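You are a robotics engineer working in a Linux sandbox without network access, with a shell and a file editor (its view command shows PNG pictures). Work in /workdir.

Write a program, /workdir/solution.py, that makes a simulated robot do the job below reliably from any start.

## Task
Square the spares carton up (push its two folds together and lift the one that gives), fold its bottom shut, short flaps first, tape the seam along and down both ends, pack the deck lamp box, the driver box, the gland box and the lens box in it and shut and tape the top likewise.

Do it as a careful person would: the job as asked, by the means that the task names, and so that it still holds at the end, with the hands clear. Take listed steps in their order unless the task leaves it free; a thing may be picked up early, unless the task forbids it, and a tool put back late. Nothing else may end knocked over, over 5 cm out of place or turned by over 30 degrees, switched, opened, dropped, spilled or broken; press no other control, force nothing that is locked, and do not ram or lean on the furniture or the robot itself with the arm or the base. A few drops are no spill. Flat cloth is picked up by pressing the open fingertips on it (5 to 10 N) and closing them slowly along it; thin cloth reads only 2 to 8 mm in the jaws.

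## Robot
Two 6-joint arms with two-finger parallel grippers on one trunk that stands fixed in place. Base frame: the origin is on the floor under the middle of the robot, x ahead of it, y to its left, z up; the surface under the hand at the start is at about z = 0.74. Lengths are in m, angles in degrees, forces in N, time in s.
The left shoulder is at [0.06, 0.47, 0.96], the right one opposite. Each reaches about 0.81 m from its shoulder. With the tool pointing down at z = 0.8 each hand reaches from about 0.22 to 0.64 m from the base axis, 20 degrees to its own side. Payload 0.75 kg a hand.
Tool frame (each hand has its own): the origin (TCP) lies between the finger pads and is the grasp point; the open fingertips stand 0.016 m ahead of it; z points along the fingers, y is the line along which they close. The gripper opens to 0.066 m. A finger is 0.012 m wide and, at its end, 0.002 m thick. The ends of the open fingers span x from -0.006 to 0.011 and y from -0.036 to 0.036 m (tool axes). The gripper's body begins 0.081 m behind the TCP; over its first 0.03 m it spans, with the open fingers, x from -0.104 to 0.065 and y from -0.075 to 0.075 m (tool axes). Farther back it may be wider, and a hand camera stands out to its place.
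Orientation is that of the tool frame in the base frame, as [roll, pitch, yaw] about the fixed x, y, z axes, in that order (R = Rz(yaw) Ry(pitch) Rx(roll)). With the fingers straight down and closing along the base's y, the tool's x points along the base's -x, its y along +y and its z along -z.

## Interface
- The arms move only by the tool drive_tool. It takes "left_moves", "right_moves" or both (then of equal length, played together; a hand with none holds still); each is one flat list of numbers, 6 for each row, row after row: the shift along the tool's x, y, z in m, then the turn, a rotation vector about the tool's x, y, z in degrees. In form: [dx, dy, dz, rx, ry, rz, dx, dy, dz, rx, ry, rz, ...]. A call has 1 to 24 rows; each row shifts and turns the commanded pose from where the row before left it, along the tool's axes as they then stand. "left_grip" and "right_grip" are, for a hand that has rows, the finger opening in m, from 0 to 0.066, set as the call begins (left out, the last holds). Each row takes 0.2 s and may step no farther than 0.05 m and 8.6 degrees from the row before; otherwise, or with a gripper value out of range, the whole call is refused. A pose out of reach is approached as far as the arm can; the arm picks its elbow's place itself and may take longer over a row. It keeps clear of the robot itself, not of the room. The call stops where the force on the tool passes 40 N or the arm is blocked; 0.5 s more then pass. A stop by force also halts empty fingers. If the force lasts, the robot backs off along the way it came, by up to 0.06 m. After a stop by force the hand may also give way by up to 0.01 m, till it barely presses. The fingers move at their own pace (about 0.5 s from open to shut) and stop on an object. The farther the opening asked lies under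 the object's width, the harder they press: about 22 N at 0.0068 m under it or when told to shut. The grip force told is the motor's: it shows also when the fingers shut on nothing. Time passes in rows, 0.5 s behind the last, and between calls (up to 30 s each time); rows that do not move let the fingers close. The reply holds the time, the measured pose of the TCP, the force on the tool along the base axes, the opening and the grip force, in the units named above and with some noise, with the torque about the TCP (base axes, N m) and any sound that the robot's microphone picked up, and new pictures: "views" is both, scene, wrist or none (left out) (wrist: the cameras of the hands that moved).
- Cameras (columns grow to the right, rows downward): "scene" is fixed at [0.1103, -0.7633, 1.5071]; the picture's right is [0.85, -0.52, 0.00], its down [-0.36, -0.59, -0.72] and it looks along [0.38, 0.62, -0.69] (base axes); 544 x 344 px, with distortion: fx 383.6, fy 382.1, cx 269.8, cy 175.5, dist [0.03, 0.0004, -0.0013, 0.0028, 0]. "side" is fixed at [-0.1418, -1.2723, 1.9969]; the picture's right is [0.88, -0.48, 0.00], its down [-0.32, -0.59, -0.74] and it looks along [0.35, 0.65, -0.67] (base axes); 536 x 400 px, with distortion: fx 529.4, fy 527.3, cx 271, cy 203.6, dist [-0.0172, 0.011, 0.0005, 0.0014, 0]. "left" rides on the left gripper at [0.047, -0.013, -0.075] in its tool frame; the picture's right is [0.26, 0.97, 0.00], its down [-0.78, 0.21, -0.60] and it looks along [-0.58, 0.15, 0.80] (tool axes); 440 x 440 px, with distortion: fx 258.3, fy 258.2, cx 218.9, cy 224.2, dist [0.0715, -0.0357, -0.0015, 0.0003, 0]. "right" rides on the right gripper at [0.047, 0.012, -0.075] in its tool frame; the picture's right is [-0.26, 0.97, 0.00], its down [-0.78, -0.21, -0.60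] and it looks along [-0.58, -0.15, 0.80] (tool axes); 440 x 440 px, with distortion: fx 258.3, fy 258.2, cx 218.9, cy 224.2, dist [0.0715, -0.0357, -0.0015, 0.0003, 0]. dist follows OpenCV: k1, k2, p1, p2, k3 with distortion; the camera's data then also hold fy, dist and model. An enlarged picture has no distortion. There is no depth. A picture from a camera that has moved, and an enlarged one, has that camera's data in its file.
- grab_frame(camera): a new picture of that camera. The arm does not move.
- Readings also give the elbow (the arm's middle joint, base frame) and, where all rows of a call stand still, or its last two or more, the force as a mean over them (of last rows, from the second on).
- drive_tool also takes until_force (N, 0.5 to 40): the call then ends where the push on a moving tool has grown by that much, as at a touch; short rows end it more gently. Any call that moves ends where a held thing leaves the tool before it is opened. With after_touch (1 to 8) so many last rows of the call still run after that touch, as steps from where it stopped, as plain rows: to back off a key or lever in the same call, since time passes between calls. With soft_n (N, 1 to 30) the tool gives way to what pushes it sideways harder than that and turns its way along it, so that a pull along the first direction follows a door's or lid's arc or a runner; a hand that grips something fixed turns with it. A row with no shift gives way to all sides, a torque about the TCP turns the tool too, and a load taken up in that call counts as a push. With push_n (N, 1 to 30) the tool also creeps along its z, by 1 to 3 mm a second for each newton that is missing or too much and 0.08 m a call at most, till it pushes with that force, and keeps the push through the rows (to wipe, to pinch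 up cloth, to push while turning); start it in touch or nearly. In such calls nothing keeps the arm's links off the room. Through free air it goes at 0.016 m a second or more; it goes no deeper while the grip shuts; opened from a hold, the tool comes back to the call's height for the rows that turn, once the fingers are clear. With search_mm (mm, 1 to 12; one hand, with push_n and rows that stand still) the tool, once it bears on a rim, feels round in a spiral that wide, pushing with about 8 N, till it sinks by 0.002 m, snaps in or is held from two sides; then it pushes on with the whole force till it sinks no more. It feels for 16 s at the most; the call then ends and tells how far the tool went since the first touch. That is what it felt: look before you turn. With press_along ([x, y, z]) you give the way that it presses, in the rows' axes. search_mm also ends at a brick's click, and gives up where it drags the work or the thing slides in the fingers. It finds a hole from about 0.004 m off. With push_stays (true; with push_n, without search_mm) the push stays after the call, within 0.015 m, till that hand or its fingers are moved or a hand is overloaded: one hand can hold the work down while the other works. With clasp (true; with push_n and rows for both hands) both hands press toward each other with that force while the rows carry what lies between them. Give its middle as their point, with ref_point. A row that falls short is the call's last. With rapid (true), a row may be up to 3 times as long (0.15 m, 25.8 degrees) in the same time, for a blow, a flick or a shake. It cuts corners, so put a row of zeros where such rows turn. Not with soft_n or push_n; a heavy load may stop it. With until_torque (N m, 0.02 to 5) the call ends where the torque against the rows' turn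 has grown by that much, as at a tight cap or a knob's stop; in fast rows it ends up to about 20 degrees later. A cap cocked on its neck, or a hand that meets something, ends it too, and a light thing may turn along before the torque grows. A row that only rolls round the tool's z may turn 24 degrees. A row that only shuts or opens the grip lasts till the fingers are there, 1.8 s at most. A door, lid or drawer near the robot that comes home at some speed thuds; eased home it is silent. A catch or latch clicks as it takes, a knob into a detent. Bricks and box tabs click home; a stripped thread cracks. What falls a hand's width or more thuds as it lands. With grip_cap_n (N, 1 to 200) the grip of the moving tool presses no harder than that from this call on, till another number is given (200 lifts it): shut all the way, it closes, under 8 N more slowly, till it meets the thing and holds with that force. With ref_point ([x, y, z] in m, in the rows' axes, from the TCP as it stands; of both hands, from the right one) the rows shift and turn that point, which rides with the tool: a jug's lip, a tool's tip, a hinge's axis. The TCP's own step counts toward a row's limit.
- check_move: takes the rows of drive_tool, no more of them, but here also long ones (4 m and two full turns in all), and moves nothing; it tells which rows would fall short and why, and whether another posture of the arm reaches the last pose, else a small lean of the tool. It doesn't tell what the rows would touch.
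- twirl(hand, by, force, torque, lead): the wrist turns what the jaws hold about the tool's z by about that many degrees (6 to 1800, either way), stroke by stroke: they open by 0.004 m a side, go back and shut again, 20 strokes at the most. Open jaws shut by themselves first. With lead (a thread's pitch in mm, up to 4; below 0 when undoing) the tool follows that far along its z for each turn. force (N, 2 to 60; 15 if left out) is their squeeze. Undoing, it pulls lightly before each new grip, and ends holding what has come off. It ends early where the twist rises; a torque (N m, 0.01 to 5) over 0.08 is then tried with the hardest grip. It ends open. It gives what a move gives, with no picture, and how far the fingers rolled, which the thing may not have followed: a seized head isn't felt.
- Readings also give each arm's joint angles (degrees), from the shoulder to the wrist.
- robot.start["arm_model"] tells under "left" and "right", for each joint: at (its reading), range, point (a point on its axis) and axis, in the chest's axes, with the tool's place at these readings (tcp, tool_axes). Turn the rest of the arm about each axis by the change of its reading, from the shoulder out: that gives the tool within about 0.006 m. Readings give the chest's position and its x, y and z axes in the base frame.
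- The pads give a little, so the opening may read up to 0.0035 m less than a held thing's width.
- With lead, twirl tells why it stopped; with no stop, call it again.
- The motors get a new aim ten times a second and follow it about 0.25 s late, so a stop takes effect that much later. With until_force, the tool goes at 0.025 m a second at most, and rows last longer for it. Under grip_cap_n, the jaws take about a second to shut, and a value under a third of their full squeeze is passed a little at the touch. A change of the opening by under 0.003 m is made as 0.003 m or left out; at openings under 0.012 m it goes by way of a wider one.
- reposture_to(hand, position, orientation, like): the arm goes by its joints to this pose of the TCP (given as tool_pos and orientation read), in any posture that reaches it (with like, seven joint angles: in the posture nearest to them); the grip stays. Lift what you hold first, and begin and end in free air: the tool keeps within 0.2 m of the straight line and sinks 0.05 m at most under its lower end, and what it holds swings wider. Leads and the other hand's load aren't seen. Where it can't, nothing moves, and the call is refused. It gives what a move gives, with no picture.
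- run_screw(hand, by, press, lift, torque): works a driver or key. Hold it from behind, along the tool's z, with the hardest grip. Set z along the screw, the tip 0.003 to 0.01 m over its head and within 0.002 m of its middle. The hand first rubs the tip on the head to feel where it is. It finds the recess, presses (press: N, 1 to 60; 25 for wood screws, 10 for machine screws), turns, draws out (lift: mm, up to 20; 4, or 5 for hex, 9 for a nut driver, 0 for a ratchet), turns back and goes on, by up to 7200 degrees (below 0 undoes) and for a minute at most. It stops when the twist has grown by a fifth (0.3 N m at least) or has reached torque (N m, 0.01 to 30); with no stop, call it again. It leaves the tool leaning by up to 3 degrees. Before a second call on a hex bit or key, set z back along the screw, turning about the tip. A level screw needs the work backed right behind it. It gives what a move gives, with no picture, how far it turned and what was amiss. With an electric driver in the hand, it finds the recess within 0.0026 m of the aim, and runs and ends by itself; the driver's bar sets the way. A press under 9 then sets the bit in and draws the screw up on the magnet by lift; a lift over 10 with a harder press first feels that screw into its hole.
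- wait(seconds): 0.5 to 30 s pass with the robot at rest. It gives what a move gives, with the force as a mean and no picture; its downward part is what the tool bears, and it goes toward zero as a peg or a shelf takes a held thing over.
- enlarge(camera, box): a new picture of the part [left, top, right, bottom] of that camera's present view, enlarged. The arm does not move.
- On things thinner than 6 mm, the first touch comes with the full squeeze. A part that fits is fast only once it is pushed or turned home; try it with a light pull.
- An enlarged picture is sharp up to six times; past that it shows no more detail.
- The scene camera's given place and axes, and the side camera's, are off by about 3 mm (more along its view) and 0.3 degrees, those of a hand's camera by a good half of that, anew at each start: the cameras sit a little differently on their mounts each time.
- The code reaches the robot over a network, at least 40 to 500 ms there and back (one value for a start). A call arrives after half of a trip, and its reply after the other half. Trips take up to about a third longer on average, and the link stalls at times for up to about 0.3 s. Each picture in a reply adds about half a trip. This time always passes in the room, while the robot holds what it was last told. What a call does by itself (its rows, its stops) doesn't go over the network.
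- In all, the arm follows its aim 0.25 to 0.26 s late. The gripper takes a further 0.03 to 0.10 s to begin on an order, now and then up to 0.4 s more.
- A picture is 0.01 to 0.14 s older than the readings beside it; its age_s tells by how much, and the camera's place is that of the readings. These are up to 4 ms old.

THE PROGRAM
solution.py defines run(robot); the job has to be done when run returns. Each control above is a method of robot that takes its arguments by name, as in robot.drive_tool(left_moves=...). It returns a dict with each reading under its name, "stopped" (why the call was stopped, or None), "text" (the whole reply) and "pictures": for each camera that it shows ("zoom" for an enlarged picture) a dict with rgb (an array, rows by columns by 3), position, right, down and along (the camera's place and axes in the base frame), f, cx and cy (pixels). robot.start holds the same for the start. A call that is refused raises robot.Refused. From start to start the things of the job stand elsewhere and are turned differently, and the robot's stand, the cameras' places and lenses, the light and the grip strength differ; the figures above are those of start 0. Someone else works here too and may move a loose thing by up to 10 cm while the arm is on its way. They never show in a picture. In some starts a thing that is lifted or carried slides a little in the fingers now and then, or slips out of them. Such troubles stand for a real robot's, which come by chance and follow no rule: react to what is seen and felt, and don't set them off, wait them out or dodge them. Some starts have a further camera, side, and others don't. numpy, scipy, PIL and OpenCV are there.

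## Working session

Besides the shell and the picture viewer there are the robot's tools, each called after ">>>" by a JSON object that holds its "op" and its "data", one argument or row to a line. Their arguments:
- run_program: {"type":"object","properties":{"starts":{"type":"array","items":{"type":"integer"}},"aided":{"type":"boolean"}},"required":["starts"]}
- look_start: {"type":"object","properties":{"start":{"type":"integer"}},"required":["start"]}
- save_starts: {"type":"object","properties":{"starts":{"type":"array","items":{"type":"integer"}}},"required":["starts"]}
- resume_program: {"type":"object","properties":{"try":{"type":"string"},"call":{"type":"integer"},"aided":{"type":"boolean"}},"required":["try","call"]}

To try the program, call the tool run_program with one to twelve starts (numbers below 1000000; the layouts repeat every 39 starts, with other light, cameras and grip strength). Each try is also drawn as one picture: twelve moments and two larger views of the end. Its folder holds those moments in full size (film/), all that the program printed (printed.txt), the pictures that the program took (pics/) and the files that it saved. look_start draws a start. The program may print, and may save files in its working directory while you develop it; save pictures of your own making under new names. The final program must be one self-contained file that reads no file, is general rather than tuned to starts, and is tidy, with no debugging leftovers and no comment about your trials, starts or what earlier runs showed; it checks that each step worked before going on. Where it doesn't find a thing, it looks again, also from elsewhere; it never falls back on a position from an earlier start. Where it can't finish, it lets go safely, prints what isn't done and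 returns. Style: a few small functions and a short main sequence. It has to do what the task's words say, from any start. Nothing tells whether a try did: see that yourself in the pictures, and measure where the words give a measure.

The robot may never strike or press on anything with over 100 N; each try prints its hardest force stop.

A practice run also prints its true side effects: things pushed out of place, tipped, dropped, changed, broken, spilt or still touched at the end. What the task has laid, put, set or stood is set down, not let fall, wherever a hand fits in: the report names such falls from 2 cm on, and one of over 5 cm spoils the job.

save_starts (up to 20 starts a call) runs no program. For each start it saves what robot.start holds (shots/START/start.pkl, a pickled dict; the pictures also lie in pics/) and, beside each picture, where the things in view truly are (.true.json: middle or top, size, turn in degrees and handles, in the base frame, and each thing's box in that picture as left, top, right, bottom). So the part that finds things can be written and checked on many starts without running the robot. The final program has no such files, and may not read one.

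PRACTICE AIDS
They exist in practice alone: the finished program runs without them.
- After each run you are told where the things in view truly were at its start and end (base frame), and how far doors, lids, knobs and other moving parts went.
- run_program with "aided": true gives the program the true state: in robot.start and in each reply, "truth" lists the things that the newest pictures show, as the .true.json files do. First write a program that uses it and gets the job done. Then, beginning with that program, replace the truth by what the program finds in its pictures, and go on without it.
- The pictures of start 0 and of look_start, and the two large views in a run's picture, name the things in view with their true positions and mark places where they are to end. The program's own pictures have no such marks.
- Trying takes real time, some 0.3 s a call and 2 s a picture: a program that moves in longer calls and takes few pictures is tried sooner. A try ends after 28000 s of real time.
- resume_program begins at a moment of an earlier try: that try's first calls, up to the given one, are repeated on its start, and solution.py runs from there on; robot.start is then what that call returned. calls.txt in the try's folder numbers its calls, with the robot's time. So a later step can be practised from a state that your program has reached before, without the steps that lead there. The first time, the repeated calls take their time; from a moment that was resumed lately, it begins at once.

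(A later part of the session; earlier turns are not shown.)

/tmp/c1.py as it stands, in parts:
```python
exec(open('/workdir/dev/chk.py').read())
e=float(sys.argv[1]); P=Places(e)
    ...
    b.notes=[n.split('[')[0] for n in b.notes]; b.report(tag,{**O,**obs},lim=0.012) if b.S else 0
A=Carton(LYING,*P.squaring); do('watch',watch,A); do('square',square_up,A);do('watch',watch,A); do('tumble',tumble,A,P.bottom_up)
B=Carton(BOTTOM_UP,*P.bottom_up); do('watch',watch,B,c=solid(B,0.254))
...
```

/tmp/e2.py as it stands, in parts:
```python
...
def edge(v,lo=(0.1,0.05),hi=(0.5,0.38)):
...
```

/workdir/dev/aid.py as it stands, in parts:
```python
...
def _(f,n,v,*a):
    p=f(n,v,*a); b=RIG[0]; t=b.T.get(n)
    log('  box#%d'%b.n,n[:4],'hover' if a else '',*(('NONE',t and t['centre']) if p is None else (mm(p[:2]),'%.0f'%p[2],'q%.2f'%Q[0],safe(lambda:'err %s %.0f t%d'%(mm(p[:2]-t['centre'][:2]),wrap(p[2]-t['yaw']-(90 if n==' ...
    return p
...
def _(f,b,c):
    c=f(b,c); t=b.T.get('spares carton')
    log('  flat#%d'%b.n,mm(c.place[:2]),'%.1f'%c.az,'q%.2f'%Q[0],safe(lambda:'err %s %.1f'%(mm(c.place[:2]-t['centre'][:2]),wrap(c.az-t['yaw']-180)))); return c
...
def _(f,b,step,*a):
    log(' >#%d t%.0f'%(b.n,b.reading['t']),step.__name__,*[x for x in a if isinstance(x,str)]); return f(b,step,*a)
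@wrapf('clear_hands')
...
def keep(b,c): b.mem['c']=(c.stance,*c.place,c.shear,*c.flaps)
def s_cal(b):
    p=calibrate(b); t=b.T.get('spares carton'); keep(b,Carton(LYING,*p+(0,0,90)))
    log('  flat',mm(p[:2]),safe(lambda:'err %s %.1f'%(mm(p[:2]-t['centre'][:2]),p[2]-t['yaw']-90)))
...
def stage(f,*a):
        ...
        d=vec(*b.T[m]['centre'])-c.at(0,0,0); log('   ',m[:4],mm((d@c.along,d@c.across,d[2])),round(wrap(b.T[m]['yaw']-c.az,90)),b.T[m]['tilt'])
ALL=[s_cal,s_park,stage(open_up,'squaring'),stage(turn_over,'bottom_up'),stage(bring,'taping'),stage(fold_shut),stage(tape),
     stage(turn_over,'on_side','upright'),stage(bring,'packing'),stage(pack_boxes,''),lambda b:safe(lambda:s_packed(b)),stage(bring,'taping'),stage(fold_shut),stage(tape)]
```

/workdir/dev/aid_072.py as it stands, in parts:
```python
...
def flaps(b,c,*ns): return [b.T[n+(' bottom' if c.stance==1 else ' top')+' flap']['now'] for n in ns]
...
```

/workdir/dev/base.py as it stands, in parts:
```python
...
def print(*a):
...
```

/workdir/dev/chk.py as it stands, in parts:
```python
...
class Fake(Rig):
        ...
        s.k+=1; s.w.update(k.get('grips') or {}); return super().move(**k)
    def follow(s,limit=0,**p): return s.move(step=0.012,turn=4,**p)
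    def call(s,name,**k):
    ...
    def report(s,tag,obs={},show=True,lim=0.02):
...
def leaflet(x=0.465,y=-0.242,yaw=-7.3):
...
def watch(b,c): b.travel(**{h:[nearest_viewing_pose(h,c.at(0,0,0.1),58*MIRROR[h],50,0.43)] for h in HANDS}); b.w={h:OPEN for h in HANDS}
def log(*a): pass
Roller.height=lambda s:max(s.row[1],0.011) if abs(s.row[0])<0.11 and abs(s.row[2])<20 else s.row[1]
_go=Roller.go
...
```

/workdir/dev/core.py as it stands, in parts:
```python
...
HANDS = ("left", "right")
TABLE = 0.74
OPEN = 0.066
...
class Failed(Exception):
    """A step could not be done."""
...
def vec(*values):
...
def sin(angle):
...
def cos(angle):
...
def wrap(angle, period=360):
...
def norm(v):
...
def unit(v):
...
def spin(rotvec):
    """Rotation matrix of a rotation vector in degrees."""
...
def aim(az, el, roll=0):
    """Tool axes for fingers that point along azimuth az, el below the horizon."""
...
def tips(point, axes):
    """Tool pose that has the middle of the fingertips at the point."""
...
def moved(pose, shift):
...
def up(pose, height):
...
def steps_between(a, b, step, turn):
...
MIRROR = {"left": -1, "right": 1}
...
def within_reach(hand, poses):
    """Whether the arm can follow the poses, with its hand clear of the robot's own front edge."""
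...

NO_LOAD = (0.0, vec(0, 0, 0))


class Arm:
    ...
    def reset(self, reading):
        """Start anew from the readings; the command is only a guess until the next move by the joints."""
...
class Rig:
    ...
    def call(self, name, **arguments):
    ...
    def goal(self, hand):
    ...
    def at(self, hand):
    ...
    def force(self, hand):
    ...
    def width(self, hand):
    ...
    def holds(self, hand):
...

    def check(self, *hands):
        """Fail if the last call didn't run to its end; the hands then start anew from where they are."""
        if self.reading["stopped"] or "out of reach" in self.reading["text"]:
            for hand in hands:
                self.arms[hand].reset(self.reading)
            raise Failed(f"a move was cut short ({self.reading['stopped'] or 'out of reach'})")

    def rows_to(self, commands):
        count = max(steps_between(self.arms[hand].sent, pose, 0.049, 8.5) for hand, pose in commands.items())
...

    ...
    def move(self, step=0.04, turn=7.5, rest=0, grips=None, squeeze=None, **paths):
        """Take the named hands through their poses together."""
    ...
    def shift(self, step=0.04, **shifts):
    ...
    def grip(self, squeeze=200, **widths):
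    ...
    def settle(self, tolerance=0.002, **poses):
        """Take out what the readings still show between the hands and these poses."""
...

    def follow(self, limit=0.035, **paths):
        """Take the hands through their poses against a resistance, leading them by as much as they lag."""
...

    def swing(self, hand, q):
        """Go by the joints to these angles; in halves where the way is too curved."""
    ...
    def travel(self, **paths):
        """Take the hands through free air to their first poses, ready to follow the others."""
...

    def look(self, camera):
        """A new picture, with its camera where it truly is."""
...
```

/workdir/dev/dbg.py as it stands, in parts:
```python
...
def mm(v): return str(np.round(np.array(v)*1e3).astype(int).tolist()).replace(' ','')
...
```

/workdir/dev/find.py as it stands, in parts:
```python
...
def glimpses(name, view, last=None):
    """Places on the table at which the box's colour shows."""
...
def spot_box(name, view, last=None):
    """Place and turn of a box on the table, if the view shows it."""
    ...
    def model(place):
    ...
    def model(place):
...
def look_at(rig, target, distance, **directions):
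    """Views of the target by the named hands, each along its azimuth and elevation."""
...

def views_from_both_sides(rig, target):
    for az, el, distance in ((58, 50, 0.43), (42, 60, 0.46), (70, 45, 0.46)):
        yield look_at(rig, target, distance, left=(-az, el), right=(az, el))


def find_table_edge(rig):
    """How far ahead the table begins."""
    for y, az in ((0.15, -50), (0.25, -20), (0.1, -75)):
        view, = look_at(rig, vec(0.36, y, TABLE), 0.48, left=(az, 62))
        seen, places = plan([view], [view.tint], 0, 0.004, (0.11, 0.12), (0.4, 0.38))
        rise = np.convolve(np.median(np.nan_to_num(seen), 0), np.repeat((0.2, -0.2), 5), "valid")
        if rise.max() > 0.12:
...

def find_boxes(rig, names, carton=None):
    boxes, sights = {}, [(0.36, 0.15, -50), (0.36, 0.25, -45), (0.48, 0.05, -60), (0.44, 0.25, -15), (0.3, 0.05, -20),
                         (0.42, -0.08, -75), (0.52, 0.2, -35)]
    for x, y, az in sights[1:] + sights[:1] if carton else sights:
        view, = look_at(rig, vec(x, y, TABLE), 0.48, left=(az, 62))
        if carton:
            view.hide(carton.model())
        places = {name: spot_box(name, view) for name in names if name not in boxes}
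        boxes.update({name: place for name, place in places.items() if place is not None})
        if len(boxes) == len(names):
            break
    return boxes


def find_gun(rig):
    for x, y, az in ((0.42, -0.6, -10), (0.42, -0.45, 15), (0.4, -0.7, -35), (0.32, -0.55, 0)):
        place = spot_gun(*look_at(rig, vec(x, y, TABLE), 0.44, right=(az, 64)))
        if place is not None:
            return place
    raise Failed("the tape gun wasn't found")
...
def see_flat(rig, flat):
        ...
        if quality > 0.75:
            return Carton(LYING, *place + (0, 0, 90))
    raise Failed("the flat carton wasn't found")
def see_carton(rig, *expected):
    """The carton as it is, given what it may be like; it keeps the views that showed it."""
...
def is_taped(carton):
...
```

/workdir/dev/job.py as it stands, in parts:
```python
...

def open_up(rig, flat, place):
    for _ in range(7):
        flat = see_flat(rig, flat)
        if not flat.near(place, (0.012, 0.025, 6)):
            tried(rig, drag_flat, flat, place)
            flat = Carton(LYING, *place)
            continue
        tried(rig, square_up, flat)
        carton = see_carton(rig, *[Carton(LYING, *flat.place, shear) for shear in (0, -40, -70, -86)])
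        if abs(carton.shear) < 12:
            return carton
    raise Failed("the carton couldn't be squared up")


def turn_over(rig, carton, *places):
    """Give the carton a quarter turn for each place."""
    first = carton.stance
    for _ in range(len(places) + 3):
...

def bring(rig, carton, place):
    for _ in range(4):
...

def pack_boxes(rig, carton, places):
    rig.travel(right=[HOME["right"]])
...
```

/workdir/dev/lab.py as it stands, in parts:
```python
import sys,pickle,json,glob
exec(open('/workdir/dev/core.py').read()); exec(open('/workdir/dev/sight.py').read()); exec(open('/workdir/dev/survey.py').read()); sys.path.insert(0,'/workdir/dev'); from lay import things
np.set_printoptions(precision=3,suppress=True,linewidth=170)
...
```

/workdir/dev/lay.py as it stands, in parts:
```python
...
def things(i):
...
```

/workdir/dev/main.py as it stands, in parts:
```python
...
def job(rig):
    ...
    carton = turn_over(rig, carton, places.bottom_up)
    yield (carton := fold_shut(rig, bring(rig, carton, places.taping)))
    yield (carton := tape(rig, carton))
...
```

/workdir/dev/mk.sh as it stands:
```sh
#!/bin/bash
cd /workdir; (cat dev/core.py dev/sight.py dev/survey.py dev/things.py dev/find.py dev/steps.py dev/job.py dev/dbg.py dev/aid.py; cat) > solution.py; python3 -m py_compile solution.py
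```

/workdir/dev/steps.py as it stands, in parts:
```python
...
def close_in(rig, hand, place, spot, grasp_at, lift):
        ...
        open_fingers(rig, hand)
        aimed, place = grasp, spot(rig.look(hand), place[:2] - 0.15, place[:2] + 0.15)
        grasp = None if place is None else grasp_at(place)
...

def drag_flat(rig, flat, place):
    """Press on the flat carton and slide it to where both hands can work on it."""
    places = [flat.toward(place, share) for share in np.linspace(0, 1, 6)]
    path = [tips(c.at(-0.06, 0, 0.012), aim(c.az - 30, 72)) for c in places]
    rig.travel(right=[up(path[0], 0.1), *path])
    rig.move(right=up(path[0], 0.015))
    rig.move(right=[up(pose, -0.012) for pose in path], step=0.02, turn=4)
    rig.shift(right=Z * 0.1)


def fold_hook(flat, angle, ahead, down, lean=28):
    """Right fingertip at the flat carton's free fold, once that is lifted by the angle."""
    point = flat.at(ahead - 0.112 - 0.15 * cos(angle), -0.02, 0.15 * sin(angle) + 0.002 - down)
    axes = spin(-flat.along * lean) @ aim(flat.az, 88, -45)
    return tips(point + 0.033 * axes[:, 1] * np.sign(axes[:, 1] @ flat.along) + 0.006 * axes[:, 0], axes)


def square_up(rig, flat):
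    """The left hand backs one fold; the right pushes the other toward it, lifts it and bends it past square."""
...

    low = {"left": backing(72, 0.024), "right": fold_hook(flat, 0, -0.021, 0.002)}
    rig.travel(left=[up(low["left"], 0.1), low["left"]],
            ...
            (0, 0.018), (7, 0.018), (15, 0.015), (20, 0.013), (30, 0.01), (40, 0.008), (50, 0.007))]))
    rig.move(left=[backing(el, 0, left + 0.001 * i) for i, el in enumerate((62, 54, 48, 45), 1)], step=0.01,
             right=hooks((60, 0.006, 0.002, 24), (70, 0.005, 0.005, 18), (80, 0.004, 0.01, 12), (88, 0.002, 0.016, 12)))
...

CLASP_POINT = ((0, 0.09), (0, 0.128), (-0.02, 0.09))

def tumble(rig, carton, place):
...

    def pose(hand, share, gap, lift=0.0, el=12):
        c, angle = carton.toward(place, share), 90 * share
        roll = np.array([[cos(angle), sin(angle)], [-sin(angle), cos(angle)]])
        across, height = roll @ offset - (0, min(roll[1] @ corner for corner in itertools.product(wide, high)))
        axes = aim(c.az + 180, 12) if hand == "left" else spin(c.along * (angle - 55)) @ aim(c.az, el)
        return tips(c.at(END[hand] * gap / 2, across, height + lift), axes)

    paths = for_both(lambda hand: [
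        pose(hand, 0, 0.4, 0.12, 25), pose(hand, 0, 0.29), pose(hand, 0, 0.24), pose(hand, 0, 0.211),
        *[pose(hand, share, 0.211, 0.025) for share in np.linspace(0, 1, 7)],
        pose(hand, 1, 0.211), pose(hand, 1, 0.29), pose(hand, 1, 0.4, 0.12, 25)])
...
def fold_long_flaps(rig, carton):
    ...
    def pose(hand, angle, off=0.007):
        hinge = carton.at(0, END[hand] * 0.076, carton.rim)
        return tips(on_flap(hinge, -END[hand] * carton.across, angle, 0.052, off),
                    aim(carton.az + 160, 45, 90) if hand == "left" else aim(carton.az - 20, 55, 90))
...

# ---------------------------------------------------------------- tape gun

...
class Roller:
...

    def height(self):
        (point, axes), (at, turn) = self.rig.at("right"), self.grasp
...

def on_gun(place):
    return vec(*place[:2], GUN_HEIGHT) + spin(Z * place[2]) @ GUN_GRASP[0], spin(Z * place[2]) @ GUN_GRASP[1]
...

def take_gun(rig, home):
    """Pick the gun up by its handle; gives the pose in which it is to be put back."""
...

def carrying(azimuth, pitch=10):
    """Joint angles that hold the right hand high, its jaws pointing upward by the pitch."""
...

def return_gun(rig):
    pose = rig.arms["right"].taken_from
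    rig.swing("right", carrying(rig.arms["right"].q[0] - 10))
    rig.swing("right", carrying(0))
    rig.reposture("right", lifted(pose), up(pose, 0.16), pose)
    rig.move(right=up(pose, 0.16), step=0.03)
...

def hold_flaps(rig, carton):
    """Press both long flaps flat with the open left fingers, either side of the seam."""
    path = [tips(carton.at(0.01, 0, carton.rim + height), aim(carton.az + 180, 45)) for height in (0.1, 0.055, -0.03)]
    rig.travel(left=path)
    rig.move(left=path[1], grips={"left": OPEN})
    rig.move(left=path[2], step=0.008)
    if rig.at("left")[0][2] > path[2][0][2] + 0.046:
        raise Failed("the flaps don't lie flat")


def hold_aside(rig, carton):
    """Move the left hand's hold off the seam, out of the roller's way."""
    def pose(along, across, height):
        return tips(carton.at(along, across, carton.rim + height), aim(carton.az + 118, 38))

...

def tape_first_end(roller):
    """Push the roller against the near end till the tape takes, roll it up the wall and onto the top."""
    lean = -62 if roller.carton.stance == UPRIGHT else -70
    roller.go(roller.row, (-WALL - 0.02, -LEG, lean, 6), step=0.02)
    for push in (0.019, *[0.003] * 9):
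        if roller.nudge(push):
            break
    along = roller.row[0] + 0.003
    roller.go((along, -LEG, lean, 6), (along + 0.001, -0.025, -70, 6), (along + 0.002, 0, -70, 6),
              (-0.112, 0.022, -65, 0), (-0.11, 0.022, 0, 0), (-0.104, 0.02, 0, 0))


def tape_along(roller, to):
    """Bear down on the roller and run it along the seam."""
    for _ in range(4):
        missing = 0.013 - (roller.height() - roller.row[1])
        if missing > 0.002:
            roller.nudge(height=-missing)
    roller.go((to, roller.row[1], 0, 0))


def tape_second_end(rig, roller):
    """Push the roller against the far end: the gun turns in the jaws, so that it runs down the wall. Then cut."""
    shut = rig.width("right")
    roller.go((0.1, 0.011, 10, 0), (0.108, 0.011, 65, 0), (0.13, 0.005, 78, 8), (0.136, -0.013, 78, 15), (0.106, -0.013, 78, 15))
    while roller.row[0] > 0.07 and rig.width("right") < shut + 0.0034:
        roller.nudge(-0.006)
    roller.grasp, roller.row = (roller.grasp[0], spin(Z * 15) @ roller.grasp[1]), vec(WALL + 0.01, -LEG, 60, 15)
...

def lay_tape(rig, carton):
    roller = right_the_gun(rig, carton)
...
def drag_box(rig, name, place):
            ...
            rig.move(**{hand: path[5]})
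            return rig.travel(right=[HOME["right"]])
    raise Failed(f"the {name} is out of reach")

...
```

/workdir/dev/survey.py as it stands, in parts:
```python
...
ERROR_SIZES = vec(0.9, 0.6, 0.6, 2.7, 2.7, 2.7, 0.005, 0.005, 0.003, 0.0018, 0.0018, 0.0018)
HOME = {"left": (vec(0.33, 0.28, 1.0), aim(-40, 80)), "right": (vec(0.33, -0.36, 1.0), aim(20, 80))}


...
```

```bash
cd /workdir/dev; python3 - <<'E'
def sub(s,a,b,new):
    i=s.index(a); j=s.index(b,i) if b else len(s); return s[:i]+new+s[j:]
s=open('core.py').read()
s=sub(s,'    def check(self','    def rows_to','''    def check(self, *hands):
        """Fail if the last call didn't run to its end; the hands then start anew from where they are."""
        if self.reading["stopped"] or "out of reach" in self.reading["text"]:
            for hand in HANDS if self.reading["stopped"] else hands:
                self.arms[hand].reset(self.reading)
            raise Failed(f"a move was cut short ({self.reading['stopped'] or 'out of reach'})")

''')
s=sub(s,'    def follow(self','    def swing','''    def strain(self, hand):
        """How hard the hand bears down, by its force or by how far it is held up; 1 is a firm touch."""
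        return vec(self.force(hand)[2] / 8, (self.at(hand)[0][2] - self.goal(hand)[0][2]) / 0.005)

    def bear(self, **paths):
        """Take the hands through their poses, as much higher or lower as makes them bear on what is there."""
        self.move(step=0.012, **{hand: up(path[0], 0.009) for hand, path in paths.items()})
        lifts, free = dict.fromkeys(paths, 0.0065), {hand: self.strain(hand) for hand in paths}
        for poses in zip(*paths.values()):
            while True:
                self.move(step=0.02, turn=4, **{hand: up(pose, lifts[hand]) for hand, pose in zip(paths, poses)})
                strains = {hand: (self.strain(hand) - free[hand]).max() for hand in paths}
                light = [hand for hand in paths if strains[hand] < 1 and lifts[hand] > -0.016]
                lifts = {hand: lift + 0.0025 * ((strains[hand] > 2.2) - (hand in light)) for hand, lift in lifts.items()}
                if not light:
                    break

    def push_along(self, **paths):
        """Take the hands through their poses against a resistance, leading them by as much as they lag."""
        leads = dict.fromkeys(paths, 0.0)
        for i in range(1, len(paths["right"])):
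            ways = {hand: unit(path[i][0] - path[i - 1][0]) for hand, path in paths.items()}
            for _ in range(3):
                self.move(step=0.012, turn=4, **{hand: moved(paths[hand][i], leads[hand] * way) for hand, way in ways.items()})
                lags = {hand: (paths[hand][i][0] - self.at(hand)[0]) @ way for hand, way in ways.items()}
                lags = {hand: lag if norm(self.force(hand)) < 19 else min(lag, 0) for hand, lag in lags.items()}
                leads = {hand: np.clip(leads[hand] + np.clip(lag, -0.004, 0.008), 0, 0.035) for hand, lag in lags.items()}
                if max(lags.values()) < 0.004:
                    break

''')
open('core.py','w').write(s)

s=open('find.py').read()
s=sub(s,'def views_from_both_sides','def find_table_edge','''def views_from_both_sides(rig, target):
    for az, el, distance in ((58, 50, 0.43), (42, 60, 0.46), (70, 45, 0.46)):
        try:
            views = look_at(rig, target, distance, left=(-az, el), right=(az, el))
        except Failed:
            rig.go_home(*HANDS)
        else:
            yield views


''')
s=sub(s,'def find_boxes','def find_gun','''def find_boxes(rig, names, carton=None):
    """Places of the named boxes. Where a colour shows but no whole box, that spot is looked at from other sides."""
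    sights = [(0.38, 0.15, -50), (0.42, 0.25, -80), (0.48, 0.05, -60), (0.44, 0.25, -15), (0.3, 0.05, -70),
              (0.42, -0.08, -75), (0.54, 0.2, -35)]
    boxes, sights, hints = {}, sights[1:] + sights[:1] if carton else sights, {}
    while sights and len(boxes) < len(names):
        x, y, az = next((spots for name, spots in hints.items() if spots and name not in boxes), sights).pop(0)
        view, = look_at(rig, vec(x, y, TABLE), 0.48, left=(az, 62))
        if carton:
            view.hide(carton.model())
        for name in set(names) - set(boxes):
            if (place := spot_box(name, view)) is not None:
                boxes[name] = place
            elif name not in hints and len(spots := glimpses(name, view)):
                hints[name] = [(*spots[0], az) for az in (-85, -120, -45)]
    return boxes


''')
s=s.replace("return Carton(LYING, *place + (0, 0, 90))","return Carton(LYING, *place + (0, 0, 90), -90)")
open('find.py','w').write(s)

s=open('core.py').read()
s=s.replace('''    def look(self, camera):''','''    def go_home(self, *hands):
        for hand in hands:
            self.travel(**{hand: [HOME[hand]]})

    def look(self, camera):''').replace('''NO_LOAD = (0.0, vec(0, 0, 0))
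''','''NO_LOAD = (0.0, vec(0, 0, 0))
HOME = {"left": (vec(0.33, 0.28, 1.0), aim(-40, 80)), "right": (vec(0.33, -0.36, 1.0), aim(20, 80))}
''')
open('core.py','w').write(s)
s=open('survey.py').read()
s=s.replace('''HOME = {"left": (vec(0.33, 0.28, 1.0), aim(-40, 80)), "right": (vec(0.33, -0.36, 1.0), aim(20, 80))}
''','')
open('survey.py','w').write(s)

s=open('steps.py').read()
s=s.replace("spot(rig.look(hand), place[:2] - 0.15, place[:2] + 0.15)","spot(rig.look(hand), place)")
s=sub(s,'def drag_flat','def fold_hook','''def drag_flat(rig, flat, place):
    """Press on the flat carton and slide it to the place; to turn it too, both hands have to reach it."""
    def path(hand, along):
        count = int(max(norm((flat.place - place) / (0.04, 0.04, 7)), 1)) + 2
        return [tips(c.at(along, 0, 0.01), aim(c.az - 90 + 58 * MIRROR[hand], 72))
                for c in (flat.toward(place, share) for share in np.linspace(0, 1, count))]

    paths = {"left": path("left", 0.05), "right": path("right", -0.18)}
    if not all(within_reach(hand, [up(path[0], 0.1), *path]) for hand, path in paths.items()):
        paths = {"right": path("right", -0.06)}
        rig.go_home("left")
    rig.travel(**{hand: [up(path[0], 0.1), *path] for hand, path in paths.items()})
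    rig.move(**{hand: up(path[0], 0.03) for hand, path in paths.items()})
    rig.bear(**paths)
    rig.shift(**dict.fromkeys(paths, 0.1 * Z))


''')
s=sub(s,'    low = {"left": backing(72, 0.024)','    rig.move(left=[backing(el','''    opened = 90 + flat.shear
    low = {"left": backing(72, 0.024), "right": fold_hook(flat, opened, -0.021, 0.002)}
    rig.travel(left=[up(low["left"], 0.1), low["left"]],
               right=[up(low["right"], 0.1), low["right"], fold_hook(flat, 90, 0, 0, 12), fold_hook(flat, 135, 0, 0, 12)])
    rig.move(**for_both(lambda hand: up(low[hand], 0.03)))
    rig.bear(**for_both(lambda hand: [low[hand]]))
    left, right = (rig.at(hand)[0][2] - low[hand][0][2] + 0.001 for hand in HANDS)

    def hooks(*rows):
        return [up(fold_hook(flat, max(angle, opened), *row), right) for angle, *row in rows]

    rig.move(left=up(low["left"], left), right=up(low["right"], right))
    rig.move(left=backing(72, 0, left), step=0.01, right=hooks(
        (0, 0, 0.002), *[(angle, ahead, 0.002) for angle, ahead in (
            (0, 0.018), (7, 0.018), (15, 0.015), (20, 0.013), (30, 0.01), (40, 0.008), (50, 0.007))]))
''')
s=sub(s,'CLASP_POINT = ','    def pose(hand, share, gap','''# For each stance, across and upward: where the hands clasp, and how far the carton reaches from its middle.
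CLASP_POINT = ((0, 0.09), (0, 0.128), (-0.02, 0.09), (0, 0.085))
EXTENT = (((-0.127, 0.127), (-0.077, 0.077)), ((-0.077, 0.077), (-0.127, 0.053)),
          ((-0.127, 0.053), (-0.077, 0.077)), ((-0.077, 0.077), (-0.053, 0.053)))


def tumble(rig, carton, place, turn=90):
    """Clasp the end walls, lift the carton, roll it forward by the turn and set it down at the place."""
    offset = vec(*CLASP_POINT[carton.stance]) - (0, MIDDLE_HEIGHT[carton.stance])
    corners, lift = list(itertools.product(*EXTENT[carton.stance])), 0.025 if turn else 0

''')
s=s.replace("c, angle = carton.toward(place, share), 90 * share","c, angle = carton.toward(place, share), turn * share").replace("for corner in itertools.product(wide, high)))","for corner in corners))").replace("*[pose(hand, share, 0.211, 0.025) for share","*[pose(hand, share, 0.211, lift) for share")
s=sub(s,'    paths = for_both(lambda hand: [\n        up(pose(hand, 0, 0.037)','# ---------------------------------------------------------------- tape gun','''    def path(hand):
        first = max(carton.flaps[2 + HANDS.index(hand)] - 12, 0)
        return [up(pose(hand, first, 0.037), 0.07 * cos(first)), pose(hand, first, 0.028),
                *[pose(hand, angle) for angle in np.linspace(first, 94, 9)],
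                pose(hand, 70), pose(hand, 45), up(pose(hand, 30, 0.027), 0.06)]

    paths = for_both(path)
    rig.travel(**paths)
    rig.move(**part(paths, 1, 2), grips=for_both(lambda hand: 0))
    rig.push_along(**part(paths, 1, 11))
    rig.call("wait", seconds=LONG_WAIT)
    rig.move(**part(paths, 11, 13), step=0.012)
    rig.move(**part(paths, 13))


LONG_WAIT = 8
''')
s=s.replace("angle, 0.052, off)","angle, 0.054, off)")
s=sub(s,'    def height(self):','def on_gun','''    def place(self):
        """Where the roller is by the readings: along the seam, and over the top."""
        (point, axes), (at, turn), c = self.rig.at("right"), self.grasp, self.carton
        way = point + axes @ turn.T @ (ROLLER - at) - c.at(0, 0, c.rim + 0.002)
        return way @ c.along, way[2]


''')
s=sub(s,'def take_gun','def carrying','''def take_gun(rig, homes):
    """Pick the gun up by its handle; it is to go back to where it was first taken from."""
    grasp = close_in(rig, "right", find_gun(rig), spot_gun, on_gun, 0.15)
    homes.append(grasp)
    rig.grip(right=0, squeeze=GUN_SQUEEZE)
    if not 0.019 < rig.width("right") < 0.027:
        raise Failed("the fingers missed the tape gun's handle")
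    arm = rig.arms["right"]
    arm.load, arm.taken_from = (GUN_MASS, GUN_GRASP[1].T @ (GUN_MIDDLE - GUN_GRASP[0])), homes[0]
    rig.move(right=up(grasp, 0.15), step=0.015)
    rig.move(right=lifted(grasp), step=0.025)


''')
s=s.replace('''def return_gun(rig):
    pose = rig.arms["right"].taken_from
''','''def return_gun(rig):
    """Lay the gun back, a little short of its place: it droops, and slides ahead as it settles."""
    pose = rig.arms["right"].taken_from
    pose = moved(pose, -0.008 * pose[1] @ GUN_GRASP[1][0])
''')
s=sub(s,'def hold_flaps','def hold_aside','''def hold_flaps(rig, carton):
    """Press both long flaps flat with the open left fingers, either side of the gap between them."""
    across = FLAP / 2 * (sin(carton.flaps[3]) - sin(carton.flaps[2]))
    path = [tips(carton.at(0.01, share * across, carton.rim + height), aim(carton.az + 180, 45))
            for share, height in ((1, 0.1), (1, 0.065), (1, 0.035), (0, -0.03))]
    rig.travel(left=path)
    rig.move(left=path[1], grips={"left": OPEN})
    rig.settle(left=path[1])
    rig.move(left=path[2:], step=0.008)
    if not 0.026 < rig.at("left")[0][2] - path[-1][0][2] < 0.046:
        raise Failed("the flaps don't lie flat")


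''')
s=sub(s,'def tape_first_end','def tape_second_end','''def tape_first_end(roller):
    """Push the roller against the near end till the tape takes, roll it up the wall and onto the top."""
    lean = -62 if roller.carton.stance == UPRIGHT else -70
    roller.go(roller.row, (-WALL - 0.02, -LEG, lean, 6), step=0.02)
    stuck = any(roller.nudge(push) for push in (0.019, *[0.003] * 9))
    along, onto = roller.row[0] + 0.003, np.clip(roller.place()[0] + WALL, 0, 0.012) - 0.102
    if not (roller.go((along, -LEG, lean, 6), (along + 0.001, -0.025, -70, 6), (along + 0.002, 0, -70, 6),
                      (-0.112, 0.022, -65, 0), (-0.11, 0.022, 0, 0), (onto, 0.02, 0, 0)) or stuck):
        raise Failed("the tape didn't take")


def tape_along(roller, to):
    """Bear down on the roller and run it along the seam; should it sink, it has dropped off the edge."""
    for _ in range(8):
        along, height = roller.row[0], roller.place()[1]
        missing = 0.013 - (height - roller.row[1])
        if height < -0.016:
            roller.go((along, 0.02, 0, 0), (along + 0.012, 0.02, 0, 0))
        elif missing > 0.002:
            roller.nudge(height=-min(missing, 0.013))
        else:
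            roller.go((to, roller.row[1], 0, 0))
            return
    raise Failed("the roller didn't meet the top")


''')
s=s.replace('''            return rig.travel(right=[HOME["right"]])''','''            return rig.go_home("right")''')
open('steps.py','w').write(s)

s=open('job.py').read()
s=sub(s,'def open_up','def turn_over','''def open_up(rig, flat, place):
    carton = flat
    for _ in range(8):
        if carton.shear < -75:
            carton = flat = see_flat(rig, flat)
            if not flat.near(place, (0.014, 0.025, 7)):
                tried(rig, drag_flat, flat, place)
                flat = Carton(LYING, *place, -90)
                continue
        tried(rig, square_up, carton)
        carton = see_carton(rig, *[Carton(LYING, *carton.place, shear) for shear in (0, -40, -70, -86)])
        if abs(carton.shear) < 12:
            return carton
    raise Failed("the carton couldn't be squared up")


''')
s=sub(s,'def bring','def pack_boxes','''def bring(rig, carton, place, slack=1):
    for _ in range(5):
        if carton.near(place, slack * vec(0.012, 0.02, 3)):
            return carton
        tried(rig, slide if max(carton.flaps[:2]) < 20 else partial(tumble, turn=0), carton, place)
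        carton = see_carton(rig, Carton(carton.stance, *place, 0, *carton.flaps), carton)
    raise Failed("the carton couldn't be slid into place")


def fold_shut(rig, carton, place):
    """Fold the short flaps, then the long ones, till those lean in far enough for one hand to hold them both."""
    for tries in range(7):
        carton = bring(rig, carton, place, 2 if max(carton.flaps) > 20 else 1)
        short, long = carton.flaps[:2], carton.flaps[2:]
        if min(long) > 42 - tries:
            return carton
        if min(short) < 65 and max(long) < 20:
            tried(rig, fold_short_flaps, carton)
            carton = see_carton(rig, carton.folded(85, 0), carton.folded(40, 0))
        else:
            tried(rig, fold_long_flaps, carton)
            carton = see_carton(rig, carton.folded(85, 45), carton.folded(85, 15))
    raise Failed("the flaps couldn't be folded shut")


def tidy_gun(rig, homes):
    """See that the gun lies where it was found."""
    for _ in range(4):
        if steps_between(on_gun(find_gun(rig)), homes[0], 0.022, 13) == 1:
            return
        tried(rig, take_gun, homes)
        if rig.holds("right"):
            tried(rig, return_gun)
    raise Failed("the tape gun couldn't be put back")


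def tape(rig, carton, place):
    homes = []
    for _ in range(5):
        tried(rig, take_gun, homes)
        if rig.holds("right"):
            tried(rig, lay_tape, carton)
            carton = see_carton(rig, carton.folded(88, 90), carton.folded(85, 45))
            if is_taped(carton):
                tidy_gun(rig, homes)
                return carton
            carton = fold_shut(rig, carton, place)
    raise Failed("the seam couldn't be taped")


''')
s=s.replace('''    rig.travel(right=[HOME["right"]])
    missing''','''    rig.go_home("right")
    missing''')
open('job.py','w').write(s)

s=open('main.py').read()
s=s.replace("+ (0, 0, 90))","+ (0, 0, 90), -90)").replace("fold_shut(rig, bring(rig, carton, places.taping))","fold_shut(rig, carton, places.taping)").replace("tape(rig, carton)","tape(rig, carton, places.taping)")
open('main.py','w').write(s)

s=open('aid.py').read()
s=s.replace("keep(b,Carton(LYING,*p+(0,0,90)))","keep(b,Carton(LYING,*p+(0,0,90),-90))").replace("stage(bring,'taping'),stage(fold_shut),stage(tape)","stage(bring,'taping'),stage(fold_shut,'taping'),stage(tape,'taping')")
s=s.replace("step.__name__,","getattr(step,'__name__','carry'),")
s=s.replace("'hover' if a else ''","'hover' if a and a[0] is not None else ''")
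open('aid.py','w').write(s)
s=open('chk.py').read()
s=s.replace("    def follow(s,limit=0,**p): return s.move(step=0.012,turn=4,**p)","    def push_along(s,**p): return s.move(step=0.012,turn=4,**p)\n    def bear(s,**p): return s.move(step=0.012,turn=4,**p)")
s=s.replace("Roller.height=lambda s:max(s.row[1],0.011) if abs(s.row[0])<0.11 and abs(s.row[2])<20 else s.row[1]","Roller.place=lambda s:(max(s.row[0]-0.008,-0.126),max(s.row[1],0.005) if abs(s.row[0])<0.11 and abs(s.row[2])<20 else s.row[1])")
open('chk.py','w').write(s)
E
sed -i 's/A=Carton(LYING,\*P.squaring); do/A=Carton(LYING,*P.squaring,-90); do/' /tmp/c1.py
cat > /tmp/c11.py <<'E'
exec(open('/workdir/dev/chk.py').read())
def do(b,tag,f,*a,lim=0.012,**obs):
    try: f(b,*a)
    except Failed as e: print(tag,'FAILED',e,'k',b.k)
    b.notes=[n.split('[')[0] for n in b.notes]; b.report(tag,obs,lim=lim) if b.S else 0
for e in (0.17,0.30):
    P=Places(e)
    for d in ((0,0,-30),(0.02,-0.02,25),(0.06,-0.25,-30),(0.1,-0.12,15)):
        b=Fake(); F=Carton(LYING,*P.squaring+d,-90); watch(b,F.toward(F.place-(0,0.075,0),1)); b.S=[]; b.k=0; L=[]; br=b.bear; b.bear=lambda **k:(L.append(list(k)),br(**k))
        do(b,'drag %s'%(d,),drag_flat,F,P.squaring); print(L)
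    for d in ((0.013,0,0),(0,0.024,0),(0,-0.024,0),(0,0,7),(0,0,-7)):
        b=Fake(); F=Carton(LYING,*P.squaring+d,-90); watch(b,F); b.S=[]; b.k=0; do(b,'square %s'%(d,),square_up,F,lim=-0.003); watch(b,F); b.S=[]; b.k=0; do(b,'tumble',tumble,F,P.bottom_up,lim=0.005)
    for st in (1,3):
      for d in ((0.03,0.01,0),(-0.02,0.06,-20),(-0.03,-0.02,8)):
        b=Fake(); B=Carton(st,*P.taping+d); watch(b,B); b.S=[]; b.k=0; do(b,'carry %d %s'%(st,d),partial(tumble,turn=0),B,P.taping,**({'leaf':leaflet()} if e<0.2 else {}))
E
python3 /tmp/c11.py > /tmp/o0 2>&1 & python3 /tmp/c1.py 0.17 | cut -c1-200; wait; cut -c1-200 /tmp/o0
```

```text
watch      t2 
square     t30 Ltip-table -3@6; Lhand-boxes 9@7; Rtip-table -2@3; Rhand-platform 8@3
watch      t3 
tumble     t18 l joint 9@3; Lhand-boxes 9@3 jump r k1 
watch      t6  jump r k1 
slide      t11 
watch      t3 
short      t17 Lhand-c 3@3; Rhand-c 3@3
watch      t3 
long       t20 Ltip-c -0@3; Rtip-c 0@3
watch      t4 
tape       t106 Rtip-table 5@2; gun-table -3@36 jump r k1  jump r k4  jump r k5  jump r k32  jump r k33  jump r k34 
watch      t6  jump r k1 
tumble     t20  jump l k1  jump r k2 
watch      t6  jump l k1  jump r k2 
tumble     t18 Lhand-boxes 11@6 jump l k1  jump r k2 
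watch      t6  jump l k1  jump r k2 
slide      t11 
watch      t3 
pack       t21 Ltip-table 10@4; Lhand-wall 5@8; Lhand-flap -3@8
pack       t20 Lhand-wall 10@7; Lhand-flap 5@9
pack       t20 Lhand-wall 5@7; Lhand-flap -2@7
pack       t22 Lhand-wall 3@7; Lhand-flap -3@7
inside [-0.097  0.167  0.396]
inside [-0.142  0.051  0.414]
inside [-0.037  0.203  0.389]
watch      t3 
slide      t12 
watch      t3 
short      t17 Lhand-c 3@3; Rhand-c 3@3
watch      t3 
long       t19 Ltip-c -0@3; Rtip-c 0@3
watch      t4 
tape       t106 l joint 9@21; r joint 4@16; Rtip-table 5@2; Rhand-platform 6@24; gun-table -3@36 jump r k1  jump r k4  jump r k5  jump r k32  jump r k33  jump r k34 
watch      t6  jump r k1 
drag (0, 0, -30) t13 Rtip-table 7@4
[['right']]
drag (0.02, -0.02, 25) t11 Ltip-table 7@3; Rtip-table 7@3
[['left', 'right']]
drag (0.06, -0.25, -30) t18 Rtip-table 7@4
[['right']]
drag (0.1, -0.12, 15) t14 Rtip-table 7@4
[['right']]
square (0.013, 0, 0) t32 Ltip-table -3@6
tumble     t22  jump r k1 
square (0, 0.024, 0) t32 Ltip-table -3@6
tumble     t21  jump l k1  jump r k2 
square (0, -0.024, 0) t32 Ltip-table -3@6
tumble     t22  jump r k1 
square (0, 0, 7) t32 Ltip-table -3@6
tumble     t23  jump l k1  jump r k2 
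square (0, 0, -7) t32 Ltip-table -3@6; Rhand-platform -10@3
tumble     t23  jump r k1 
carry 1 (0.03, 0.01, 0) t17  jump l k1  jump r k2 
carry 1 (-0.02, 0.06, -20) t17  jump l k1  jump r k2 
carry 1 (-0.03, -0.02, 8) t17 Lhand-platform -6@3; r joint 11@2 jump l k1  jump r k2 
carry 3 (0.03, 0.01, 0) t17 Lhand-platform -7@6; Rhand-leaf 10@3 jump l k1  jump r k2 
carry 3 (-0.02, 0.06, -20) t17 Lhand-platform -7@6 jump l k1  jump r k2 
carry 3 (-0.03, -0.02, 8) t17 Ltip-platform -13@3; Lhand-platform -40@3 jump l k1  jump r k2 
drag (0, 0, -30) t11 Ltip-table 7@3; Rtip-table 7@3
[['left', 'right']]
drag (0.02, -0.02, 25) t11 Ltip-table 7@3; Rtip-table 7@3
[['left', 'right']]
drag (0.06, -0.25, -30) t18 Rtip-table 7@4
[['right']]
drag (0.1, -0.12, 15) t14 Rtip-table 7@4
[['right']]
square (0.013, 0, 0) t32 Ltip-table -3@6
tumble     t22  jump r k1 
square (0, 0.024, 0) t32 Ltip-table -3@6
tumble     t21  jump r k1 
square (0, -0.024, 0) t32 Ltip-table -3@6
tumble     t21  jump r k1 
square (0, 0, 7) t32 Ltip-table -3@6
tumble     t23  jump r k1 
square (0, 0, -7) t32 Ltip-table -3@6
tumble     t23  jump r k1 
carry 1 (0.03, 0.01, 0) t17 r joint 8@3 jump l k1  jump r k2 
carry 1 (-0.02, 0.06, -20) t17 r joint 9@6 jump l k1  jump r k2 
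carry 1 (-0.03, -0.02, 8) t17 Lhand-platform -6@3; r joint 3@3 jump l k1  jump r k2 
carry 3 (0.03, 0.01, 0) t17 Lhand-platform -3@6; r joint 9@3 jump l k1  jump r k2 
carry 3 (-0.02, 0.06, -20) t17 Lhand-platform -3@6; r joint 10@6 jump l k1  jump r k2 
carry 3 (-0.03, -0.02, 8) t17 Lhand-platform -24@3; r joint 4@3 jump l k1  jump r k2 
```

```bash
cd /workdir/dev; python3 - <<'E'
def sub(s,a,b,new):
    i=s.index(a); j=s.index(b,i) if b else len(s); return s[:i]+new+s[j:]
s=open('steps.py').read()
s=sub(s,'    def path(hand, along):','    rig.travel(**{hand: [up(path[0], 0.1)','''    def path(hand, along, across):
        count = int(max(norm((flat.place - place) / (0.04, 0.04, 7)), 1)) + 2
        return [tips(c.at(along, across, 0.01), aim(c.az - 90 + 62 * MIRROR[hand], 74))
                for c in (flat.toward(place, share) for share in np.linspace(0, 1, count))]

    options = [{hand: path(hand, along, across) for hand, along in points.items()} for points in (
        {"left": 0.05, "right": -0.17}, {"right": -0.06}) for across in (0, 0.04, -0.04, 0.08)]
    paths = next((paths for paths in options if all(within_reach(hand, [up(path[0], 0.1), *path])
                                                    for hand, path in paths.items())), options[4])
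    if "left" not in paths:
        rig.go_home("left")
''')
s=s.replace('''    point = flat.at(ahead - 0.112 - 0.15 * cos(angle), -0.02, 0.15 * sin(angle) + 0.002 - down)''','''    across = np.clip(0.318 - flat.at(-0.262, 0, 0)[0], -0.02, 0.035)
    point = flat.at(ahead - 0.112 - 0.15 * cos(angle), across, 0.15 * sin(angle) + 0.002 - down)''')
s=s.replace('''    corners, lift = list(itertools.product(*EXTENT[carton.stance])), 0.025 if turn else 0
''','''    corners = list(itertools.product(*EXTENT[carton.stance]))
    lift, slope, twist = (0.025, 12, 55) if turn else (0, 38, 0)
''').replace("def pose(hand, share, gap, lift=0.0, el=12):","def pose(hand, share, gap, lift=0.0, steeper=0):").replace('''        axes = aim(c.az + 180, 12) if hand == "left" else spin(c.along * (angle - 55)) @ aim(c.az, el)''','''        axes = aim(c.az + 180, slope) if hand == "left" else spin(c.along * (angle - twist)) @ aim(c.az, slope + steeper)''').replace("0.4, 0.12, 25)","0.4, 0.12, 13)")
open('steps.py','w').write(s)
E
sed -i "s/do(b,'square %s'%(d,),square_up,F,lim=-0.003)/do(b,'square %s'%(d,),square_up,F,lim=0.01,**({'leaf':leaflet()} if e<0.2 else {}))/; s/((0.013,0,0),(0,0.024,0)/((-0.013,0,0),(0.013,0,0)/" /tmp/c11.py; python3 /tmp/c11.py | sed 's/ jump [lr] k[12] //g; s/[LR]tip-table -*[0-9]@[0-9];*//g' | cut -c1-200
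cat > /tmp/c12.py <<'E'
exec(open('/workdir/dev/chk.py').read())
for s in range(39):
    T=things(s); t=T['spares carton']; F=Carton(LYING,*t['centre'][:2],wrap(t['yaw']+180-90)+90,-90); P=Places(0.3 if s in (13,15,22,32) else 0.25 if s in (0,7,11,14,24,27) else 0.18)
    b=Fake(); L=[]; br=b.bear; b.bear=lambda **k:(L.append(list(k)),br(**k))
    try: watch(b,F.toward(F.place-(0,0.075,0),1)); b.S=[]; b.k=0; drag_flat(b,F,P.squaring)
    except Failed as e: print(s,'FAILED',e)
    O={'leaf':leaflet(T['leaflet']['centre'][0]-0.095,T['leaflet']['centre'][1]+0.012,T['leaflet']['yaw']+90)} if 'leaflet' in T else {}
    b.notes=[]; b.report('%d %s %s'%(s,mm(F.place*(1,1,1e-3)),len(L[0]) if L else 0),O,lim=0.006)
E
sed -i '1a mm=lambda v:str(np.round(np.array(v)*1e3).astype(int).tolist())' /tmp/c12.py; python3 /tmp/c12.py | tr '\n' '|' | sed 's/  */ /g'
```

```text
drag (0, 0, -30) t11 l joint 10@3;  
[['left', 'right']]
drag (0.02, -0.02, 25) t11  
[['left', 'right']]
drag (0.06, -0.25, -30) t18 
[['right']]
drag (0.1, -0.12, 15) t14 
[['right']]
square (-0.013, 0, 0) t32  
tumble     t21 
square (0.013, 0, 0) t32  
tumble     t22 
square (0, -0.024, 0) t32  
tumble     t22 
square (0, 0, 7) t32  
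tumble     t23 
square (0, 0, -7) t32  
tumble     t23 
carry 1 (0.03, 0.01, 0) t14 l joint -41@6
carry 1 (-0.02, 0.06, -20) t14 l joint -41@6
carry 1 (-0.03, -0.02, 8) t17 
carry 3 (0.03, 0.01, 0) t14 l joint -1@5
carry 3 (-0.02, 0.06, -20) t14 l joint -1@5
carry 3 (-0.03, -0.02, 8) t17 Ltip-platform -4@3; Lhand-platform -1@4
drag (0, 0, -30) t11  
[['left', 'right']]
drag (0.02, -0.02, 25) t11  
[['left', 'right']]
drag (0.06, -0.25, -30) t18 
[['right']]
drag (0.1, -0.12, 15) t14 
[['right']]
square (-0.013, 0, 0) t32  
tumble     t22 
square (0.013, 0, 0) t32  
tumble     t22 
square (0, -0.024, 0) t32  
tumble     t21 
square (0, 0, 7) t32  
tumble     t23 
square (0, 0, -7) t32  
tumble     t23 
carry 1 (0.03, 0.01, 0) t14 
carry 1 (-0.02, 0.06, -20) t17 
carry 1 (-0.03, -0.02, 8) t14 
carry 3 (0.03, 0.01, 0) t14 
carry 3 (-0.02, 0.06, -20) t17 
carry 3 (-0.03, -0.02, 8) t14 l joint 5@5; Lhand-platform -1@2
0 [434, -234, 80] 1 t16 |1 [388, -267, 75] 1 t17 |2 [383, -282, 112] 1 t18 |3 [326, -150, 70] 1 t14 |4 [341, -141, 70] 1 t14 |5 [369, -319, 79] 1 t20 |6 [380, -175, 90] 1 t15 |7 [497, -298, 105] 1 t19 |8 [359, -234, 100] 1 t16 |9 [317, -207, 102] 1 t15 |10 [380, -175, 90] 1 t15 |11 [420, -181, 70] 1 t15 |12 [380, -225, 90] 1 t16 |13 [454, -168, 76] 1 t15 |14 [386, -140, 127] 1 t14 |15 [480, -175, 90] 1 t14 |16 [289, -263, 121] 1 t18 |Traceback (most recent call last):
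  File "/tmp/c12.py", line 4, in <module>
    T=things(s); t=T['spares carton']; F=Carton(LYING,*t['centre'][:2],wrap(t['yaw']+180-90)+90,-90); P=Places(0.3 if s in (13,15,22,32) else 0.25 if s in (0,7,11,14,24,27) else 0.18)
                   ~^^^^^^^^^^^^^^^^^
KeyError: 'spares carton'
```

```bash
cd /workdir/dev; sed -i "s/T=things(s); t=T\['spares carton'\];/T=things(s)\n    if 'spares carton' not in T or s<17: continue\n    t=T['spares carton'];/" /tmp/c12.py; python3 /tmp/c12.py | tr '\n' '|' | sed 's/  */ /g'; echo; for sl in 28 52; do sed "s/(0, 38, 0)/(0, $sl, 0)/" steps.py > /tmp/steps_t.py; (sed "1s#.*#exec(open('/workdir/dev/chk.py').read()); _s=open('/tmp/steps_t.py').read(); exec(_s[_s.index('def tumble'):_s.index('def slide')])#; s/for d in ((0,0,-30).*/for d in ():/; s/for d in ((-0.013.*/for d in ():/" /tmp/c11.py > /tmp/c13.py; python3 /tmp/c13.py | sed 's/ jump [lr] k[12] //g' | tr '\n' '|'); echo; done
```

```text
18 [272, -229, 93] 1 t16 |19 [336, -204, 118] 1 t16 |20 [453, -211, 68] 1 t16 |21 [397, -179, 93] 1 t15 |22 [431, -69, 101] 2 t10 |23 [430, -210, 67] 1 t16 |24 [458, -149, 93] 1 t14 |25 [352, -149, 102] 2 t11 |26 [273, -207, 95] 1 t16 |28 [359, -163, 105] 1 t15 |29 [361, -195, 90] 1 t15 |30 [356, -186, 84] 1 t15 |31 [301, -168, 103] 1 t14 |32 [447, -157, 97] 1 t14 |33 [453, -213, 106] 1 t17 |34 [485, -167, 91] 1 t15 |35 [337, -160, 94] 2 t11 |36 [340, -165, 114] 1 t15 |37 [291, -230, 110] 1 t16 |38 [396, -298, 71] 1 t18 |
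carry 1 (0.03, 0.01, 0) t17 |carry 1 (-0.02, 0.06, -20) t16 |carry 1 (-0.03, -0.02, 8) t17 |carry 3 (0.03, 0.01, 0) t17 Lhand-platform 10@6; Rhand-leaf 10@3|carry 3 (-0.02, 0.06, -20) t16 Lhand-platform 10@6|carry 3 (-0.03, -0.02, 8) t17 Ltip-platform -13@3; Lhand-platform -20@3|carry 1 (0.03, 0.01, 0) t17 |carry 1 (-0.02, 0.06, -20) t17 |carry 1 (-0.03, -0.02, 8) t17 |carry 3 (0.03, 0.01, 0) t17 |carry 3 (-0.02, 0.06, -20) t17 |carry 3 (-0.03, -0.02, 8) t17 Lhand-platform -16@3|
carry 1 (0.03, 0.01, 0) t13 |carry 1 (-0.02, 0.06, -20) t13 |carry 1 (-0.03, -0.02, 8) t14 |carry 3 (0.03, 0.01, 0) t13 |carry 3 (-0.02, 0.06, -20) t13 |carry 3 (-0.03, -0.02, 8) t14 Ltip-platform 7@2|carry 1 (0.03, 0.01, 0) t14 |carry 1 (-0.02, 0.06, -20) t13 |carry 1 (-0.03, -0.02, 8) t14 |carry 3 (0.03, 0.01, 0) t14 |carry 3 (-0.02, 0.06, -20) t13 |carry 3 (-0.03, -0.02, 8) t14 |
```

```bash
cd /workdir; sed -i 's/(0, 38, 0)/(0, 52, 0)/' dev/steps.py; (echo "def run(robot): stages(robot,*ALL)") | dev/mk.sh
```

```text
(no output)
```

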